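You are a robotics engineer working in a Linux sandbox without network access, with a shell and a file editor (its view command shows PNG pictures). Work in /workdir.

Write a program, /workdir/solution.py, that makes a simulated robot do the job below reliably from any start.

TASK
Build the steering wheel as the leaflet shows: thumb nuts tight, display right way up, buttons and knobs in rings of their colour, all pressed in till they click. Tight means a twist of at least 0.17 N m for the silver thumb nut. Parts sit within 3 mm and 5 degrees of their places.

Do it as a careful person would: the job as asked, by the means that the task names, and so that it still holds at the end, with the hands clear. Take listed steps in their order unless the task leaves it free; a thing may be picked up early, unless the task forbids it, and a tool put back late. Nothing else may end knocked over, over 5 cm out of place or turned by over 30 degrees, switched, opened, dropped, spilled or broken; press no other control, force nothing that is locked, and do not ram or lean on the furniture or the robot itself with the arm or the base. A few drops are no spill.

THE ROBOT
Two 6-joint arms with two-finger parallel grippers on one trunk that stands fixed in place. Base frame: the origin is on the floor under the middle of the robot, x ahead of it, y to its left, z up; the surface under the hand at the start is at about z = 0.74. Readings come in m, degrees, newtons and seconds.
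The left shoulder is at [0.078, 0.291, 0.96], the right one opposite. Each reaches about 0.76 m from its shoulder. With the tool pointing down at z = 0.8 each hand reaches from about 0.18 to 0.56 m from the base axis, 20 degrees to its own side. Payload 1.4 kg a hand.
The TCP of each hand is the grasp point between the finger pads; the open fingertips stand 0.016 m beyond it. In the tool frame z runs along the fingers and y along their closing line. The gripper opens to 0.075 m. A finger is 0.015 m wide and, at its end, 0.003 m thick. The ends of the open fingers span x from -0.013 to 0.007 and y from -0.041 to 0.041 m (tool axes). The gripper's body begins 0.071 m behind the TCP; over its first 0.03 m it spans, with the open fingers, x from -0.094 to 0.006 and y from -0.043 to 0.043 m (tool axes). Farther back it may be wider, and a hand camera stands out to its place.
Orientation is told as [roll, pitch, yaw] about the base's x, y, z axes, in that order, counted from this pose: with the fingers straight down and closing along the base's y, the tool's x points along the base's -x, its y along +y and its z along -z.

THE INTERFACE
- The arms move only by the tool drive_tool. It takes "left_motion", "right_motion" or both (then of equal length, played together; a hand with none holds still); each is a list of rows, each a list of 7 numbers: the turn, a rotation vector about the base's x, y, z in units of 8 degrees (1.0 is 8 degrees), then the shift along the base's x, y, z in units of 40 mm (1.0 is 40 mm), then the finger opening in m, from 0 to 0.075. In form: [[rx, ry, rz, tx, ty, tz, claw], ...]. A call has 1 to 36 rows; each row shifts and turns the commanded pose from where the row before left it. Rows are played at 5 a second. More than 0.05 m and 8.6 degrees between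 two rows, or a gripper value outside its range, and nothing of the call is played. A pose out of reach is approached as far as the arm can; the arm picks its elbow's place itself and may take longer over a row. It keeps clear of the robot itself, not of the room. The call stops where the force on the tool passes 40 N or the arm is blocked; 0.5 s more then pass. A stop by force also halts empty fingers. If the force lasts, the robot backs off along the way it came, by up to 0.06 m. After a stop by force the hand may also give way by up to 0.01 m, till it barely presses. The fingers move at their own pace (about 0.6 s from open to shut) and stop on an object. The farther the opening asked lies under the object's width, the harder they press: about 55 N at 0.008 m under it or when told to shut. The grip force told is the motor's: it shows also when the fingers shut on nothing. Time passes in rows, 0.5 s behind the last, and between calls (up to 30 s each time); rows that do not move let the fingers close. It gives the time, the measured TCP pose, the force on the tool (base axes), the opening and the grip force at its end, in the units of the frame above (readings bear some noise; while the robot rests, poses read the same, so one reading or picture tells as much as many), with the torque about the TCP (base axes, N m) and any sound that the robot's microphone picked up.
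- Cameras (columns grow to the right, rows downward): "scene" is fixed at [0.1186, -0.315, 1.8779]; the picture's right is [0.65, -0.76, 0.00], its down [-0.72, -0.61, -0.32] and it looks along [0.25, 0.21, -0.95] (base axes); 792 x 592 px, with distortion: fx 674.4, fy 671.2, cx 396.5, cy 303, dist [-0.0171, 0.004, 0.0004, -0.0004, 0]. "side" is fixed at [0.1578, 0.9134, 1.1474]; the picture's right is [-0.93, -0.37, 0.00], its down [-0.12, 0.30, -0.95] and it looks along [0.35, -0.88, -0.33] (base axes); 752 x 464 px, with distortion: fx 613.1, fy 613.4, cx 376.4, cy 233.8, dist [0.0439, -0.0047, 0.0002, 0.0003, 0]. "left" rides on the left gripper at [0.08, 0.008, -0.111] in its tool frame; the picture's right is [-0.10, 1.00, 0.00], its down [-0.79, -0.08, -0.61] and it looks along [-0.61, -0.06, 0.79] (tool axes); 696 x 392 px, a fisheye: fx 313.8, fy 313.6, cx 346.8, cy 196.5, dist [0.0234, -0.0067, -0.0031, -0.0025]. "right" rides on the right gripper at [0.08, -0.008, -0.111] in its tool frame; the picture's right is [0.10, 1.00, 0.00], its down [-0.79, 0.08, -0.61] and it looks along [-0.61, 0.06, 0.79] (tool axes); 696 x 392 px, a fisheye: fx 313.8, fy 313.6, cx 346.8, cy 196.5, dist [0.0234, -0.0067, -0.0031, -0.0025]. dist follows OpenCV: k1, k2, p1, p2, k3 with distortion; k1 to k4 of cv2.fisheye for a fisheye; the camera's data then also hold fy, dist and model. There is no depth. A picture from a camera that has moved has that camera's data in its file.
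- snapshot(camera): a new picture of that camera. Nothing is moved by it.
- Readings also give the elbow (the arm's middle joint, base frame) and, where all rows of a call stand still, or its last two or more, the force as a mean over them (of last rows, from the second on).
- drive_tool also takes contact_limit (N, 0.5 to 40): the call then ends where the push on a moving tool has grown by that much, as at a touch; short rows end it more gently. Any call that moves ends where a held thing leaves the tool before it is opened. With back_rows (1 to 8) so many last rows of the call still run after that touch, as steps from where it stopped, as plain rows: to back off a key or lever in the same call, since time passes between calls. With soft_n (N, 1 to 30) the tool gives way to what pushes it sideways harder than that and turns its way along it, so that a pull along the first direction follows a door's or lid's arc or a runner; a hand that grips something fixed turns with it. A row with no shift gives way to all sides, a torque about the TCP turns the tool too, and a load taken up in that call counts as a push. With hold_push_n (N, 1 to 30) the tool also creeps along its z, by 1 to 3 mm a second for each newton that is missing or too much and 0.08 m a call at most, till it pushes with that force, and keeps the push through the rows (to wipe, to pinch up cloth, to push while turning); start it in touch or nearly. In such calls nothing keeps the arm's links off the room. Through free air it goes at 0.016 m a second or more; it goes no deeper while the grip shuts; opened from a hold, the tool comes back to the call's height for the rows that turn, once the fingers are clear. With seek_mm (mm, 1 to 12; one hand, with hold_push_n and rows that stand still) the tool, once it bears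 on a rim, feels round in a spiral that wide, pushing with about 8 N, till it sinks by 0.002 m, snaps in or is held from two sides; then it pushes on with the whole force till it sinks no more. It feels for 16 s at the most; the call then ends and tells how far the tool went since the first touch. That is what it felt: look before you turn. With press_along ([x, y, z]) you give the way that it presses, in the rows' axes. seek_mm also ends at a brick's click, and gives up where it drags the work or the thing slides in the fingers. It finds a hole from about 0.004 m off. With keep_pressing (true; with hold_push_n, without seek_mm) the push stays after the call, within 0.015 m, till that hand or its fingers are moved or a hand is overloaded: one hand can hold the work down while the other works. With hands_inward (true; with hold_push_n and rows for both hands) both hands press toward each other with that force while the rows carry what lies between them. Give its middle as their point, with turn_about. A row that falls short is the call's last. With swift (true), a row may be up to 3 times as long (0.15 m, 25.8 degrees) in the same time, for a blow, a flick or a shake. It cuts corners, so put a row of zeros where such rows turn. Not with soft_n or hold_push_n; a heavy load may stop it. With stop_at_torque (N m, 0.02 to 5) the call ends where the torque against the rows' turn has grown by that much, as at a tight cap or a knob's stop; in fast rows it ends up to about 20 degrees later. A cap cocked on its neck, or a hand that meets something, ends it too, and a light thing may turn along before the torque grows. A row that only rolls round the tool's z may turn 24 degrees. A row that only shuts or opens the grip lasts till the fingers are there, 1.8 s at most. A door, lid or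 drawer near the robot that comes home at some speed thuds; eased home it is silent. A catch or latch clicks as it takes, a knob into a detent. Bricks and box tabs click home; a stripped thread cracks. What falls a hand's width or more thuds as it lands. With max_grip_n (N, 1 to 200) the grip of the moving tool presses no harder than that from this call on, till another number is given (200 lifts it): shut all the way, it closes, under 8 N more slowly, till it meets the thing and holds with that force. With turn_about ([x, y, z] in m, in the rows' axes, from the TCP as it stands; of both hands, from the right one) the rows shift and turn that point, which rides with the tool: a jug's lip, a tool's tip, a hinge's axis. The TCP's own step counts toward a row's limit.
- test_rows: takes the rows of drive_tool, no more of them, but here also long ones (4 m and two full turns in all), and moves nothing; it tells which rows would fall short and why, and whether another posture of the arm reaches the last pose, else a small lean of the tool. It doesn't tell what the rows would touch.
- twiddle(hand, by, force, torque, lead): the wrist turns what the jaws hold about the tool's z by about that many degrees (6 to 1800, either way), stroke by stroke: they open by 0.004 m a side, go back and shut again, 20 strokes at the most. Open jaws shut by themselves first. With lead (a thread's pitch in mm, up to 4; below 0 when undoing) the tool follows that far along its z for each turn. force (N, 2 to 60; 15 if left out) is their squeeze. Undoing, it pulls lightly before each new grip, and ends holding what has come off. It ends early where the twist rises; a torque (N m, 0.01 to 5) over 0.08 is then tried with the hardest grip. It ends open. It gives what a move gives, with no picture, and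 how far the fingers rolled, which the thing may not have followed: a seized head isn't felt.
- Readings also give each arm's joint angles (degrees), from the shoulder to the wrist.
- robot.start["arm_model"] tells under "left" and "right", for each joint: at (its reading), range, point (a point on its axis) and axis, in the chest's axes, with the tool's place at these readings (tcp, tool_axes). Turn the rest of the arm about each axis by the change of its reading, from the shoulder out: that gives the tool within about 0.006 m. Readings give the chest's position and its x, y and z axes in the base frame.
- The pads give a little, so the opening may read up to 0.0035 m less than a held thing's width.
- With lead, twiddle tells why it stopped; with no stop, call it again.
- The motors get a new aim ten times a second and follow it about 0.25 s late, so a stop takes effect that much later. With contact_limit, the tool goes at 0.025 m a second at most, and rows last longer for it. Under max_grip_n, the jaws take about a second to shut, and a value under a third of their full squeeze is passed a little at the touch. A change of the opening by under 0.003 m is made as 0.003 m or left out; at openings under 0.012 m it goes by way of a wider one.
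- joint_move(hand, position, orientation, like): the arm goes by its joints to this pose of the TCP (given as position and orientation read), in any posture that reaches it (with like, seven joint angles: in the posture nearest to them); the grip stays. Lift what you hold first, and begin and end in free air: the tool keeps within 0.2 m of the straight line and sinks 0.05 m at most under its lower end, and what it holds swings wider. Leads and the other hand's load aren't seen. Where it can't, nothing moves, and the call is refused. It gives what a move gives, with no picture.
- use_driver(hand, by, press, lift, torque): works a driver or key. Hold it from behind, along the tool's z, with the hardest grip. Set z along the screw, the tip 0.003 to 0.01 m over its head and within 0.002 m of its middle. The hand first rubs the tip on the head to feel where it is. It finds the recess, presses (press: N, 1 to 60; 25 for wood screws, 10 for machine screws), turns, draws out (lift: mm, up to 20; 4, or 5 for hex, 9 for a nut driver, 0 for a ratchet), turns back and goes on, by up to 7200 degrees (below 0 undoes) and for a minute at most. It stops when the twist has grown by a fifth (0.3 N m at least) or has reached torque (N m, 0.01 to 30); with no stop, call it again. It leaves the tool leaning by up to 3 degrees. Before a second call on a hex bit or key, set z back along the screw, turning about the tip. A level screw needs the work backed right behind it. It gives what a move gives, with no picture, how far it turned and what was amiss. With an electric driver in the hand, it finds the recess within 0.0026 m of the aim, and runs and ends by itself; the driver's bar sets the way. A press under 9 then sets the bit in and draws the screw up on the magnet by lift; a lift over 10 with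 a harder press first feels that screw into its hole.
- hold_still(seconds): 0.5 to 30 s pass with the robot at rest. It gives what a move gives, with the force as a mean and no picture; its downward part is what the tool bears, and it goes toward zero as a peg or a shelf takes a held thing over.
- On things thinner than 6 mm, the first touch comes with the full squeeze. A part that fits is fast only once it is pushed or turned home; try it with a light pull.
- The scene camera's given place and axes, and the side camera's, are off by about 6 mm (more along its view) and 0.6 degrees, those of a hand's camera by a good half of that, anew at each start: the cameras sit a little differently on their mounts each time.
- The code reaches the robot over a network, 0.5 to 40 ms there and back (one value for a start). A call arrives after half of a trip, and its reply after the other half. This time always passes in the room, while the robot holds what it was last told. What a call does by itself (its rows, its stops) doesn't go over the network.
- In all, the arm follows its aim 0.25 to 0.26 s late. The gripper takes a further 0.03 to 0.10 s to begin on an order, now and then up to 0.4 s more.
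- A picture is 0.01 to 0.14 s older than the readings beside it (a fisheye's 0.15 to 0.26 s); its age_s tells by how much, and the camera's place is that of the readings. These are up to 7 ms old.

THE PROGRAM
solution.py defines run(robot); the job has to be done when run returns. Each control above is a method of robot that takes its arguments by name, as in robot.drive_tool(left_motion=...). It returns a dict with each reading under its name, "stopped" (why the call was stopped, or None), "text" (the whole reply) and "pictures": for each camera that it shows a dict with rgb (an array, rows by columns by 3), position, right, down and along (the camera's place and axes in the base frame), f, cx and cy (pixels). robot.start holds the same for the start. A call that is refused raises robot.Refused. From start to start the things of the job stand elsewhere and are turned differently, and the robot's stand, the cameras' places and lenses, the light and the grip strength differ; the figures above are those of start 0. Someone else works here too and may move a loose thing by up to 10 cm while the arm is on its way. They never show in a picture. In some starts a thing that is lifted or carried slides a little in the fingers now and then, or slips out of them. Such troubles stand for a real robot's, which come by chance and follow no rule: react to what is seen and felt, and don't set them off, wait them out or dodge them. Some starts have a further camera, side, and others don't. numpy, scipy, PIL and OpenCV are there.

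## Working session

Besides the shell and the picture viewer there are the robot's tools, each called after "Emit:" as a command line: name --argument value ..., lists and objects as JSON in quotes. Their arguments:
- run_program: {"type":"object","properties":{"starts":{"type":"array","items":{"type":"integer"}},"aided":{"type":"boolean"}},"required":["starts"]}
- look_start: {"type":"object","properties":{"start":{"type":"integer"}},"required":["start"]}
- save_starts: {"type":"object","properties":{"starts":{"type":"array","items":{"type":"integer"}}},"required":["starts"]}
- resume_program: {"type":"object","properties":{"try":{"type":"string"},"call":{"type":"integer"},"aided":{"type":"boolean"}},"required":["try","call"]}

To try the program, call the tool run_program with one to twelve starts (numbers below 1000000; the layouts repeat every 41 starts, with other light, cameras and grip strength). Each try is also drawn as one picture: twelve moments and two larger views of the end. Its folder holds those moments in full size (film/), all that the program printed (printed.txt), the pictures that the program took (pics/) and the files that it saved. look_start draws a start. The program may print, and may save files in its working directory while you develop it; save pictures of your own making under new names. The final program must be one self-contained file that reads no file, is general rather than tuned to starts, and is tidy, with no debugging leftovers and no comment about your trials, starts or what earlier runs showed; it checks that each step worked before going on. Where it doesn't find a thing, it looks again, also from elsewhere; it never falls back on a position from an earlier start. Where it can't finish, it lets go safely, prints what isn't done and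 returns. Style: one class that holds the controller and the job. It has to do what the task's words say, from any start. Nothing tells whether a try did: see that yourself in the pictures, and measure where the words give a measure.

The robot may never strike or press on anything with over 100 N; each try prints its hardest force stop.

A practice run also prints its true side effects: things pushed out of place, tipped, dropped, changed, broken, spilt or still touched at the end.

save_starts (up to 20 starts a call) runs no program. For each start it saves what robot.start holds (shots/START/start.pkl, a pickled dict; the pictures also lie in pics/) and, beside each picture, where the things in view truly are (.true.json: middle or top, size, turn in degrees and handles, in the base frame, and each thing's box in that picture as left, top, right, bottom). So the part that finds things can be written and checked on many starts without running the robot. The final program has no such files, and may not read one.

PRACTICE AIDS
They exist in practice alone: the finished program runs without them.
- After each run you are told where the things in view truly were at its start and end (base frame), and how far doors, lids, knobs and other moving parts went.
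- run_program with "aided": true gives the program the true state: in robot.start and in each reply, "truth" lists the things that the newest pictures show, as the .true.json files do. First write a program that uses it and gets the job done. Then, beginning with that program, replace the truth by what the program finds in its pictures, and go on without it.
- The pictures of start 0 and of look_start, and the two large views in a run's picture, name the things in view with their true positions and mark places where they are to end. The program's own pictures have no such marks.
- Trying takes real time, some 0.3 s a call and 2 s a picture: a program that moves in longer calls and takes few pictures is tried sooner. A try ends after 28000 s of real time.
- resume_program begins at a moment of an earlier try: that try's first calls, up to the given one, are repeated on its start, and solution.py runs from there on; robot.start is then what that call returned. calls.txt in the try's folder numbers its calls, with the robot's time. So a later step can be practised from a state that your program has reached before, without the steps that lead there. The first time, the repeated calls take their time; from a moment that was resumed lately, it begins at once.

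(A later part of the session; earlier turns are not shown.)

```bash
cd /workdir && cat src/p8_job.py
```

```text
    # ------------------------------------------------------------ moving

    def told_for(self, hand, T):
        """What the arm reads when its tool truly is at T."""
        return arm_pose(hand, arm_angles(hand, T) - self.joint_error(hand))[0]

    def drive(self, hand, path, trust=0.0, **options):
        """Plays a row for each of these read poses. Trust says how far the reading at the end tells where the arm rests."""
        steps = np.array([step_between(A, B) for A, B in zip([self.aim[hand], *path], path)])
        rows = np.column_stack([np.degrees(steps[:, 3:]) / 8, steps[:, :3] / 0.04, np.full(len(path), self.opening[hand])])
        self.parked.discard(hand)
        for first in range(0, len(rows), 36):
            self.take_reading(self.robot.drive_tool(**{hand + "_motion": rows[first:first + 36].tolist()}, **options))
            if self.reading["stopped"] or any("out of reach" in key for key in self.reading):
                trust = 1.0
                break
        self.aim[hand] = nudge(path[-1], trust * step_between(path[-1], told_tool(self.reading, hand)))
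        if self.held and self.held["hand"] == hand and self.reading[hand + "_grip_width"] < 0.55 * self.held["width"]:
            name = self.held["part"]["name"]
            self.let_go(self.where(name))
            self.known.discard(name)
            raise Trouble(f"the {name} slipped out of the fingers")
        return self.reading

    def glide(self, hand, T, pace=0.12, trust=0.7, **options):
        """Goes straight to a true pose; pace is the share of a full row that each row may take."""
        step = step_between(self.aim[hand], self.told_for(hand, T))
        path = [nudge(self.aim[hand], share * step) for share in eased(row_length(step) / pace)]
        return self.drive(hand, path + path[-1:], trust, **options)

    def obstacles(self, but=()):
        boxes = [ROBOT_BOX] + self.blocks
        for name in sorted(self.known - set(but)):
            if self.carrier[name] is None:
                boxes += boxes_of(self.things[name]["shape"], self.where(name))
        return boxes

    def travel(self, hand, T):
        """Goes to a true pose by way of the joints, rising as far as it takes to clear everything."""
        points = np.concatenate(gripper_points(self.opening[hand]))
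        if self.held and self.held["hand"] == hand:
            part = self.held["part"]
            points = np.concatenate([points, carry(self.value[part["name"]], corners_of(part["shape"])[::3])])
        boxes, ends, error = self.obstacles(), (self.tool(hand), T), self.joint_error(hand)
        best = None
        for height in np.arange(min(end[2, 3] for end in ends), 1.02, 0.02).tolist() or [0.0]:
            raised = [shift(z=max(height - end[2, 3], 0.0)) @ end for end in ends]
            corners = arm_angles(hand, np.array([ends[0], *raised, ends[1]])) - error
            corners[1:] = np.clip(corners[1:], LOWEST_ANGLES + 0.02, HIGHEST_ANGLES - 0.02)
            legs = [np.linspace(a, b, int(np.degrees(abs(b - a)).max() / 3) + 2)[1:] for a, b in zip(corners, corners[1:])]
            crossing = np.array([arm_pose(hand, angles + error)[0] for angles in np.concatenate([corners[1:2], legs[1]])])
            gap = min(clearance(crossing, points, boxes).min(), lowest(crossing, points).min() - TABLE)
            if best is None or gap > best[0] + 1 * MM:
                best = gap, legs
            if gap > 0.025:
                break
        way = [self.aim[hand]] + [arm_pose(hand, angles)[0] for angles in np.concatenate(best[1])]
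        steps = [step_between(A, B) for A, B in zip(way, way[1:])]
        ends = np.cumsum([row_length(step) for step in steps])
        places = np.interp(eased(ends[-1] / 0.9) * ends[-1], np.r_[0, ends], np.arange(len(way)))
        path = [nudge(way[index], (place - index) * steps[index])
                for place, index in zip(places, np.minimum(places.astype(int), len(steps) - 1))]
        if self.drive(hand, path + path[-1:], 0.4)["stopped"]:
            raise Trouble("the arm was stopped on its way")

    def grasp(self, hand, opening):
        self.opening[hand] = min(opening, WIDE_OPEN)
        return self.drive(hand, [self.aim[hand]])[hand + "_grip_width"]

    def park(self, hand):
        if hand not in self.parked:
            self.travel(hand, tool_pose((0.17, 0.56 * side_of(hand), 0.97), 70 * side_of(hand), 8))
            self.parked.add(hand)

    def rise(self, hand, height, pace=0.4):
        self.glide(hand, shift(z=height) @ self.tool(hand), pace)

    def push(self, hand, force, rows=6, **options):
        """Presses straight down with this force."""
        return self.drive(hand, [self.aim[hand]] * rows, 1.0, hold_push_n=force, press_along=[0, 0, -1], **options)

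    # ------------------------------------------------------------ planning

    def ease(self, hand, poses, openings, boxes):
        """How easily the hand takes each of these poses: 1 with room to spare, below 0 not at all."""
        error = self.joint_error(hand)
        room = np.minimum(*(joint_room(arm_angles(hand, shift(z=rise) @ poses) - error) for rise in (0.0, 0.03)))
        result = np.minimum(room / 16, 1.0)
        sizes = np.round(np.broadcast_to(openings, len(poses)) / 0.004)
        for size in np.unique(sizes[result > 0]):
            chosen = (result > 0) & (sizes == size)
            fingers, body = gripper_points(min(size * 0.004, WIDE_OPEN))
            finger_gap = clearance(shift(z=3 * MM) @ poses[chosen], fingers, boxes, 0.005)
            finger_gap = np.minimum(finger_gap, lowest(poses[chosen], fingers) - TABLE + 3 * MM)
            body_gap = np.minimum(clearance(poses[chosen], body, boxes, 0.016), lowest(poses[chosen], body) - TABLE)
            result[chosen] = np.minimum.reduce([result[chosen], finger_gap / 0.004, body_gap / 0.015])
        return result

    def costs(self, hand, places, ways, spare, boxes):
        """What it costs to hold a part at each place in each of these ways, with the fingers open by spare more."""
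        poses = (places[:, None] @ ways["poses"]).reshape(-1, 4, 4)
        ease = self.ease(hand, poses, np.tile(ways["widths"] + spare, len(places)), boxes)
        cost = 1.5 * (1 - ease) ** 2 + 0.06 * abs(arm_angles(hand, poses)[:, 5]) + np.where(ease > 0.1, 0.0, np.inf)
        return cost.reshape(len(places), -1)

    def resting_costs(self, hand, part, places, ways, boxes):
        """The same where the part rests; a round part that lies is held in other ways than one that stands."""
        return np.where(lies(part, places)[:, None] == ways["lying"], self.costs(hand, places, ways, 0.013, boxes) + ways["fault"], np.inf)

    def seats(self, part):
        return np.array([self.seat_of(part) @ spin("z", angle) for angle in part["turns"]])

    def assembly(self, part):
        """Boxes around all that is built before a part's turn."""
        earlier = self.parts[:[item["name"] for item in self.parts].index(part["name"])]
        return [box for item in earlier if item["kind"] != part["kind"] or item["kind"] == "plate"
                for box in boxes_of(item["shape"], self.seat_of(item))]

    def free_places(self, part, T):
        """Poses on bare bench, among the other things and in reach, in which a part that rests at T may be laid down."""
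        rest = max(part["rests"], key=lambda rest: rest[2, :3] @ T[2, :3] - abs(rest[2, 3]))
        size = np.linalg.norm(corners_of(part["shape"])[:, :2], axis=1).max()
        room = cv2.distanceTransform(self.bare.astype(np.uint8), cv2.DIST_L2, 5)[::8, ::8].ravel() * GRID_STEP - size
        points = GRID[::8, ::8].reshape(-1, 3)
        spots = np.array([pose(point) for point in points])
        boxes = self.obstacles([part["name"]]) + self.assembly(self.parts[-1])
        room = np.minimum(room, clearance(spots, np.zeros((1, 3)), boxes, 0.3) - size)
        reach = np.min([abs(np.linalg.norm((points - shoulder_of(hand))[:, :2], axis=1) - 0.33) for hand in HANDS], axis=0)
        merit = np.where((room > 0.015) & (reach < 0.25), np.minimum(room, 0.045) - reach / 10, -np.inf)
        chosen = []
        while len(chosen) < 24 and merit.max() > -np.inf:
            chosen.append(spots[merit.argmax()])
            merit[np.linalg.norm(points - chosen[-1][:3, 3], axis=1) < 0.06] = -np.inf
        yaws = (0,) if part["turns"] is ANY_TURN and abs(rest[2, 2]) > 0.99 else range(0, 360, 20)
        return np.array([spot @ spin("z", yaw) @ rest for spot in chosen for yaw in yaws]).reshape(-1, 4, 4)

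    def plan(self, part, aside=False, favourite=None, detour=0.7):
        """The hand and the hold that take a part to its seat, or else to a place from which it is easier to."""
        T, ways, options = self.where(part["name"]), part["holds"], []
        now = self.obstacles([part["name"]])
        later = now + self.assembly(part) * aside
        for hand in HANDS:
            taking = self.resting_costs(hand, part, T[None], ways, now)[0] + 0.3 * (favourite == other(hand))
            for failed_hand, failed in self.failed_holds[part["name"]]:
                taking += 0.4 * (failed_hand == hand) * (np.linalg.norm((ways["poses"] - failed) * (1, 1, 1, 30), axis=(1, 2)) < 0.7)
            seating = self.costs(hand, self.seats(part), ways, 0.008, later)
            seating[:, ways["poses"][:, 2, 2] > -0.22] = np.inf
            useful = ways["lying"].copy()
            for cost in (taking, seating.min(0) + ways["fault"], ways["fault"] + 0.3 * self.random.random(len(taking))):
                useful[np.argsort(cost)[:40]] = True
            options.append({"hand": hand, "taking": taking, "onward": seating.min(0), "place": np.full(len(taking), -1), "useful": useful})
        if aside or min((option["taking"] + option["onward"]).min() for option in options) > detour + 0.4:
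            places = self.free_places(part, T)
            for option in options if len(places) else ():
                some = {key: column[option["useful"]] for key, column in ways.items()}
                option["resting"] = np.full((len(places), len(option["useful"])), np.inf)
                option["resting"][:, option["useful"]] = self.resting_costs(option["hand"], part, places, some, later)
            for last in (False, True) if len(places) else ():
                remaining = np.min([(option["resting"] + option["onward"]).min(1) for option in options], axis=0)
                for option in options:
                    by_way_of = option["resting"] - ways["fault"] + remaining[:, None] + detour
                    better = (by_way_of.min(0) < option["onward"]) | (aside and last)
                    option["place"] = np.where(better, by_way_of.argmin(0), option["place"])
                    option["onward"] = np.where(better, by_way_of.min(0), option["onward"])
        best = min(options, key=lambda option: (option["taking"] + option["onward"]).min())
        index = (best["taking"] + best["onward"]).argmin()
        if not np.isfinite(best["taking"][index] + best["onward"][index]) or aside and best["place"][index] < 0:
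            raise Trouble(f"no hand can bring the {part['name']} to its place")
        return {"hand": best["hand"], "pose": ways["poses"][index], "width": ways["widths"][index],
                "cost": best["taking"][index] + best["onward"][index],
                "place": places[best["place"][index]] if best["place"][index] >= 0 else None}

    def is_hemmed_in(self, part):
        """Whether what is built before a part's turn would make it hard to take."""
        gone = [item["name"] for item in self.parts if item["kind"] != part["kind"]] + [part["name"]]
        now, T = self.obstacles(gone), self.where(part["name"])[None]
        free, hemmed = (min(self.resting_costs(hand, part, T, part["holds"], boxes).min() for hand in HANDS)
                        for boxes in (now, now + self.assembly(part)))
        return hemmed > max(free + 0.3, 1.0)

    def best_for_load(self, places, spare):
        """Of these places for the held part, the one that the hand reaches most easily, if any."""
        hand, name = self.held["hand"], self.held["part"]["name"]
        way = {"poses": inverse(self.value[name])[None], "widths": np.array([self.held["width"]])}
        costs = self.costs(hand, places, way, spare, self.obstacles([name]))[:, 0] if len(places) else [np.inf]
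        return places[np.argmin(costs)] if np.isfinite(np.min(costs)) else None
```

```bash
cd /workdir && cat src/p9_steps.py
```

```text
    # ------------------------------------------------------------ taking and laying down

    def pick(self, part, aside):
        """Takes a part, and gives the place to lay it down, or None where it can go to its seat."""
        name = part["name"]
        if name not in self.known:
            self.search([part])
        if name not in self.known:
            raise Trouble(f"the {name} is nowhere to be seen")
        try:
            hand = self.plan(part, aside)["hand"]
        except Trouble:
            hand = min(HANDS, key=lambda hand: np.linalg.norm(self.centre(part) - shoulder_of(hand)))
        self.take_turn(hand)
        self.inspect(hand, part)
        way = self.plan(part, aside, hand)
        if way["hand"] != hand:
            hand = way["hand"]
            self.take_turn(hand)
            self.inspect(hand, part)
            way = self.plan(part, aside, hand, 0.7)
            hand = way["hand"]
            self.take_turn(hand)

        def above(height):
            return shift(z=height) @ self.where(name) @ way["pose"]

        self.opening[hand] = min(way["width"] + 0.013, WIDE_OPEN)
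        self.travel(hand, above(0.045))
        seen = self.observe(self.snap(hand), name)
        if seen:
            self.glide(hand, above(0.022), 0.2)
            seen = self.observe(self.snap(hand), name)
        self.failed_holds[name].append((hand, way["pose"]))
        if not seen:
            raise Trouble(f"the {name} does not show under the fingers")
        self.glide(hand, above(0.011))
        self.glide(hand, above(0.0), contact_limit=8)
        if self.tool(hand)[2, 3] > above(0.005)[2, 3]:
            raise Trouble(f"the fingers met something beside the {name}")
        source, in_hand = self.where(name), inverse(self.tool(hand)) @ self.where(name)
        width = self.grasp(hand, 0.0)
        if abs(width + 1 * MM - way["width"]) > 0.004 + 0.1 * way["width"]:
            self.grasp(hand, way["width"] + 0.013)
            raise Trouble(f"the fingers did not shut on the {name}")
        in_hand = shift(y=inverse(way["pose"])[1, 3] - in_hand[1, 3]) @ in_hand
        self.believe(name, in_hand, spread_of(1.5, 1.5, 1.5, 2, 3, 2), hand)
        self.held = {"hand": hand, "part": part, "width": width, "source": source}
        if source[2, 3] > TABLE + 0.018 and "blocks" in part:
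            self.blocks.append(box_around(carry(source, at_height(part["blocks"], 0) * MM), heading(source[:3, 0])))
        self.rise(hand, 0.035, 0.3)
        self.observe(self.snap(hand), name, SLIDE)
        self.failed_holds[name].pop()
        return way["place"]

    def load_at(self, T, height=0.0):
        """The tool's pose that puts the held part this high over the pose T."""
        return shift(z=height) @ T @ inverse(self.value[self.held["part"]["name"]])

    def let_go(self, T):
        """The held part is at T from now on."""
        self.believe(self.held["part"]["name"], T, spread_of(3, 3, 3, 3, 3, 5), anchor=self.held["hand"] + " fingers")
        self.held = None

    def release(self, T):
        hand, width = self.held["hand"], self.held["width"]
        self.let_go(T)
        self.grasp(hand, width + 0.011)
        self.rise(hand, 0.04)

    def lay_down(self, place):
        """Sets the held part down at this pose, by feel."""
        hand, name = self.held["hand"], self.held["part"]["name"]
        self.travel(hand, self.load_at(place, 0.03))
        self.observe(self.snap(hand), name, SLIDE)
        self.glide(hand, self.load_at(place, 0.012))
        self.glide(hand, self.load_at(place, -0.004), 0.06, contact_limit=3)
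        self.release(place)

    # ------------------------------------------------------------ seating

    def look_at_work(self, hand):
        """Measures the held part and the work in one view, and tells whether both showed."""
        view, name = self.snap(hand), self.held["part"]["name"]
        self.loosen(name, spread_of(0.2, 0.1, 0.2, 0.2, 0.4, 0.2))
        return self.observe(view, name, SLIDE) & self.observe(view, self.base(), spread_of(2, 2, 0.5, 0.3, 0.3, 1))

    def height_over_seat(self):
        """How high the held part is seen over its seat; the arm may be bent by a load, so nothing is learnt from it."""
        hand, part = self.held["hand"], self.held["part"]
        value, spread = dict(self.value), self.spread.copy()
        self.loosen(hand + " play", np.eye(6) * PLAY ** 2)
        self.look_at_work(hand)
        height = self.where(part["name"])[2, 3] - self.seat_of(part)[2, 3]
        self.value, self.spread = value, spread
        return height

    def insert(self):
        """Brings the held part over its seat and lets it find its way in."""
        hand, part = self.held["hand"], self.held["part"]
        depth, proud = part["depth"], part["proud"]
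        seat = self.best_for_load(self.seats(part), 0.008)
        if seat is None:
            raise Trouble(f"the {part['name']} is held askew")
        twist = inverse(self.seat_of(part)) @ seat

        def above(height):
            return self.load_at(self.seat_of(part) @ twist, height)

        def is_in():
            return self.height_over_seat() < proud + min(3.5 * MM, 0.55 * (depth - proud))

        self.travel(hand, above(depth + 0.04))
        self.look_at_work(hand)
        for width in (4, 6, 8):
            for height in (0.018, 0.009):
                self.glide(hand, above(depth + height), 0.15)
                self.look_at_work(hand)
            self.glide(hand, above(depth + 0.004), 0.05)
            self.glide(hand, above(proud - 0.004), 0.08, contact_limit=4)
            if is_in():
                return twist
            self.push(hand, 8, 2, seek_mm=width)
            if is_in():
                return twist
            self.push(hand, 2)
            self.rise(hand, max(above(depth + 0.012)[2, 3] - self.tool(hand)[2, 3], 0.005), 0.15)
        raise Trouble(f"the {part['name']} does not go in")

    def seen_at_seat(self, hand, part, twist):
        """How far a part is seen from its seat, in the room's axes; None where it does not show there."""
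        view = self.snap(hand)
        self.observe(view, self.base(), spread_of(2, 2, 0.5, 0.3, 0.3, 1))
        view["camera"], seat = self.where(hand + " camera"), self.seat_of(part) @ twist
        screens, doubt = self.screens(view, part["name"]), spread_of(0.6, 0.6, 3, 1.5, 1.5, 1)
        fits = [fit_shape(view, part["shape"], seat, doubt, screens, 6, shift(z=z) @ seat) for z in (0, 3 * MM, 6 * MM)]
        fit = max(fits, key=lambda fit: fit["share"])
        return step_between(seat, fit["pose"]) if fit["share"] > 0.45 and fit["count"] > 15 else None

    def press_with_tips(self, point):
        """Presses on a point of the work with the shut fingers until it clicks, or as hard as the arm may."""
        poses = np.array([tool_pose((0, 0, 0), yaw, pitch) for yaw in ANY_TURN for pitch in range(-10, 51, 6)])
        tips = poses[:, :3, :3] @ FINGER_TIPS.T
        poses[:, :3, 3] = -np.take_along_axis(tips, tips[:, 2:].argmin(2)[..., None], 2)[..., 0]
        way = {"poses": poses, "widths": np.zeros(len(poses))}
        costs = {hand: self.costs(hand, pose(point + 4 * MM * UP)[None], way, 0.0, self.obstacles())[0] + poses[:, 2, 2]
                 + 0.3 * (hand in self.parked) for hand in HANDS}
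        hand = min(HANDS, key=lambda hand: costs[hand].min())
        if not np.isfinite(costs[hand].min()):
            raise Trouble("no hand can press there")
        on_base, clicks = inverse(self.where(self.base())) @ pose(point) @ poses[costs[hand].argmin()], self.clicks

        def above(height):
            return shift(z=height) @ self.where(self.base()) @ on_base

        self.take_turn(hand)
        self.opening[hand] = 0.0
        self.travel(hand, above(0.03))
        self.observe(self.snap(hand), self.base())
        self.glide(hand, above(0.012))
        self.glide(hand, above(-0.006), 0.08, contact_limit=4)
        for force in (18, 30):
            self.push(hand, force)
        if self.clicks == clicks:
            self.drive(hand, [shift(z=-depth * MM) @ self.aim[hand] for depth in range(3, 31, 3)], 1.0)
        self.rise(hand, 0.045)
        return hand

    def seat(self):
        """Seats the held part, presses it home if it clicks, and sees that it sits."""
        hand, part, clicks = self.held["hand"], self.held["part"], self.clicks
        name, clicking = part["name"], part["kind"] not in ("plate", "nut")
        twist = self.insert()
        if part["kind"] in ("button", "knob"):
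            for force in (20, 30):
                if self.clicks == clicks or force == 20:
                    self.push(hand, force)
        self.push(hand, 2)
        self.release(self.seat_of(part) @ twist)
        self.known.discard(name)
        off = self.seen_at_seat(hand, part, twist)
        if off is None:
            raise Trouble(f"the {name} did not stay at its seat")
        self.known.add(name)
        self.believe(name, nudge(self.seat_of(part) @ twist, off), spread_of(0.5, 0.5, 0.5, 0.3, 0.3, 1), anchor=self.base())
        self.seated.append(name)
        if clicking and (self.clicks == clicks or part["kind"] in ("display", "grip")):
            top = corners_of(part["shape"])[:, 2].max()
            hand = self.press_with_tips(self.seat_of(part)[:3, 3] + top * UP)
            self.seen_at_seat(hand, part, twist)

    # ------------------------------------------------------------ tightening

    def plan_strokes(self, part):
        """The hand, its hold on a nut that is on its stud, and the yaws between which it can turn that nut."""
        boxes, options = self.obstacles([part["name"]]), []
        for hand, hold in itertools.product(HANDS, holds([((0, 0), 0, 22, 0)], 5, range(2, 57, 4))["poses"]):
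            place = pose(self.seat_of(part)[:3, 3])
            yaws = heading(place[:3, 3] - shoulder_of(hand)) + np.arange(-115, 116, 5)
            free = self.ease(hand, np.array([place @ spin("z", yaw) @ hold for yaw in yaws]), 0.036, boxes) > 0.4
            for good, run in itertools.groupby(zip(yaws, free), lambda pair: pair[1]):
                span = [yaw for yaw, _ in run]
                merit = min(span[-1] - span[0], 180) + 200 * -hold[2, 2] - 30 * (hand in self.parked)
                if good and span[-1] - span[0] >= 20:
                    middle, half = np.mean(span), min(span[-1] - span[0], 180) / 2
                    options.append((merit, hand, hold, middle + half, middle - half))
        if not options:
            raise Trouble(f"no hand can turn the {part['name']}")
        return max(options, key=lambda option: option[0])[1:]

    def tighten(self, part):
        """Runs a nut down stroke by stroke, and tightens it until it holds well over the twist that is asked."""
        hand, hold, first, last = self.plan_strokes(part)
        rate, squeeze, yaw, turned = 14 * min(1.0, 0.1 / (0.06 + 0.22 * np.linalg.norm(hold[:2, 2]))), 0.018, (first + last) / 2, 0.0

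        def at(angle):
            return pose(self.seat_of(part)[:3, 3]) @ spin("z", angle) @ hold

        def swing(start, end, opening, wait, pace=rate, trust=0.0, **options):
            self.opening[hand] = opening
            shares = np.r_[np.zeros(wait), eased(abs(end - start) / pace), [1.0] * (trust > 0)]
            self.drive(hand, [self.told_for(hand, at(start + share * (end - start))) for share in shares], trust, swift=True, **options)
            return start + wrap(heading(self.tool(hand)[:3, 1]) - heading(at(start)[:3, 1]))

        def twists(opening, enough=np.inf):
            """The twists at the wrist after each of some short steps."""
            steps, found = np.linspace(*(first + last) / 2 + np.array([1, -1]) * min(20, (first - last) / 2), 5), []
            swing(yaw, steps[0], 0.036, 1, trust=0.4)
            for start, end in zip(steps, steps[1:]):
                reached = swing(start, end, opening, 3 * (not found), 5)
                found.append(self.reading[hand + "_torque"][2])
                if found[-1] > enough:
                    break
            return reached, max(found)

        self.take_turn(hand)
        self.opening[hand] = 0.036
        self.travel(hand, shift(z=0.035) @ at(yaw))
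        self.observe(self.snap(hand), self.base())
        self.glide(hand, shift(z=0.012) @ at(yaw))
        self.observe(self.snap(hand), self.base())
        self.glide(hand, at(yaw))
        yaw, idle = twists(0.036)
        while turned < 11 * 360:
            swing(yaw, first, 0.036, 1, trust=0.4)
            yaw = swing(first, last, squeeze, 2, stop_at_torque=0.3)
            turned += max(first - yaw, 20)
            squeeze += np.clip((self.reading[hand + "_gripper_force"] - 24) * 0.07 * MM, -0.5 * MM, 0.5 * MM)
            if self.reading["stopped"] or turned > 6.3 * 360:
                yaw, twist = twists(squeeze - 3.5 * MM, idle + 0.3)
                if twist > idle + 0.3:
                    break
        self.grasp(hand, 0.036)
        self.rise(hand, 0.04)
        off = self.seen_at_seat(hand, part, np.eye(4))
        if turned >= 11 * 360 or off is None or off[2] > 2.5 * MM:
            raise Trouble(f"the {part['name']} is not tight")

    # ------------------------------------------------------------ the job

    def recover(self):
        """Gets the hands clear, and lays down what they hold."""
        for hand in HANDS:
            if hand not in self.parked:
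                self.rise(hand, 0.04)
        if self.held:
            part, source = self.held["part"], self.held["source"]
            place = self.best_for_load(self.free_places(part, source), 0.011)
            self.lay_down(source if place is None or "blocks" in part else place)

    def work_on(self, part, aside=False):
        """Moves a part on by one step; where that fails, gets ready for another try."""
        try:
            if part["name"] not in self.seated:
                place = self.pick(part, aside)
                if place is not None:
                    self.lay_down(place)
                    return True
                self.seat()
            if part["kind"] == "nut":
                self.tighten(part)
            self.done.append(part["name"])
            return True
        except (Trouble, self.robot.Refused) as trouble:
            print(f"Trying again: {trouble}.")
        for _ in range(3):
            try:
                self.recover()
                break
            except (Trouble, self.robot.Refused):
                continue
        return False

    def survey(self):
        self.search(self.fixtures + self.parts)
        if "jig" not in self.known:
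            raise Trouble("the jig is nowhere to be seen")
        corners = np.concatenate([carry(self.where(name), corners_of(self.things[name]["shape"])) for name in self.known])
        among = np.zeros(self.bare.shape, np.uint8)
        cv2.fillConvexPoly(among, cv2.convexHull(((corners - GRID[0, 0])[:, :2] / GRID_STEP).astype(np.int32)), 1)
        self.bare &= among > 0

    def build(self):
        self.survey()
        for part in self.parts[1:]:
            for _ in range(3):
                if part["name"] in self.known and self.is_hemmed_in(part):
                    self.work_on(part, aside=True)
        for _, step in itertools.groupby(self.parts, lambda part: part["name"] if part["kind"] == "plate" else part["kind"]):
            waiting = [(part, 9) for part in step]
            while waiting:
                part, tries = waiting.pop(0)
                went_well = self.work_on(part)
                if part["name"] not in self.done:
                    if not tries:
                        raise Trouble(f"the {part['name']} could not be fitted")
                    waiting.insert(0 if went_well else len(waiting), (part, tries - 1))

    def run(self):
        try:
            self.build()
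        except (Trouble, self.robot.Refused) as trouble:
            print(f"Stopped: {trouble}.")
        if self.held:
            self.release(self.where(self.held["part"]["name"]))
        for hand in HANDS:
            self.park(hand)
        missing = [part["name"] for part in self.parts if part["name"] not in self.done]
        print("Not done: " + ", ".join(missing) + "." if missing else "The steering wheel is built.")


def run(robot):
    WheelBuilder(robot).run()
```

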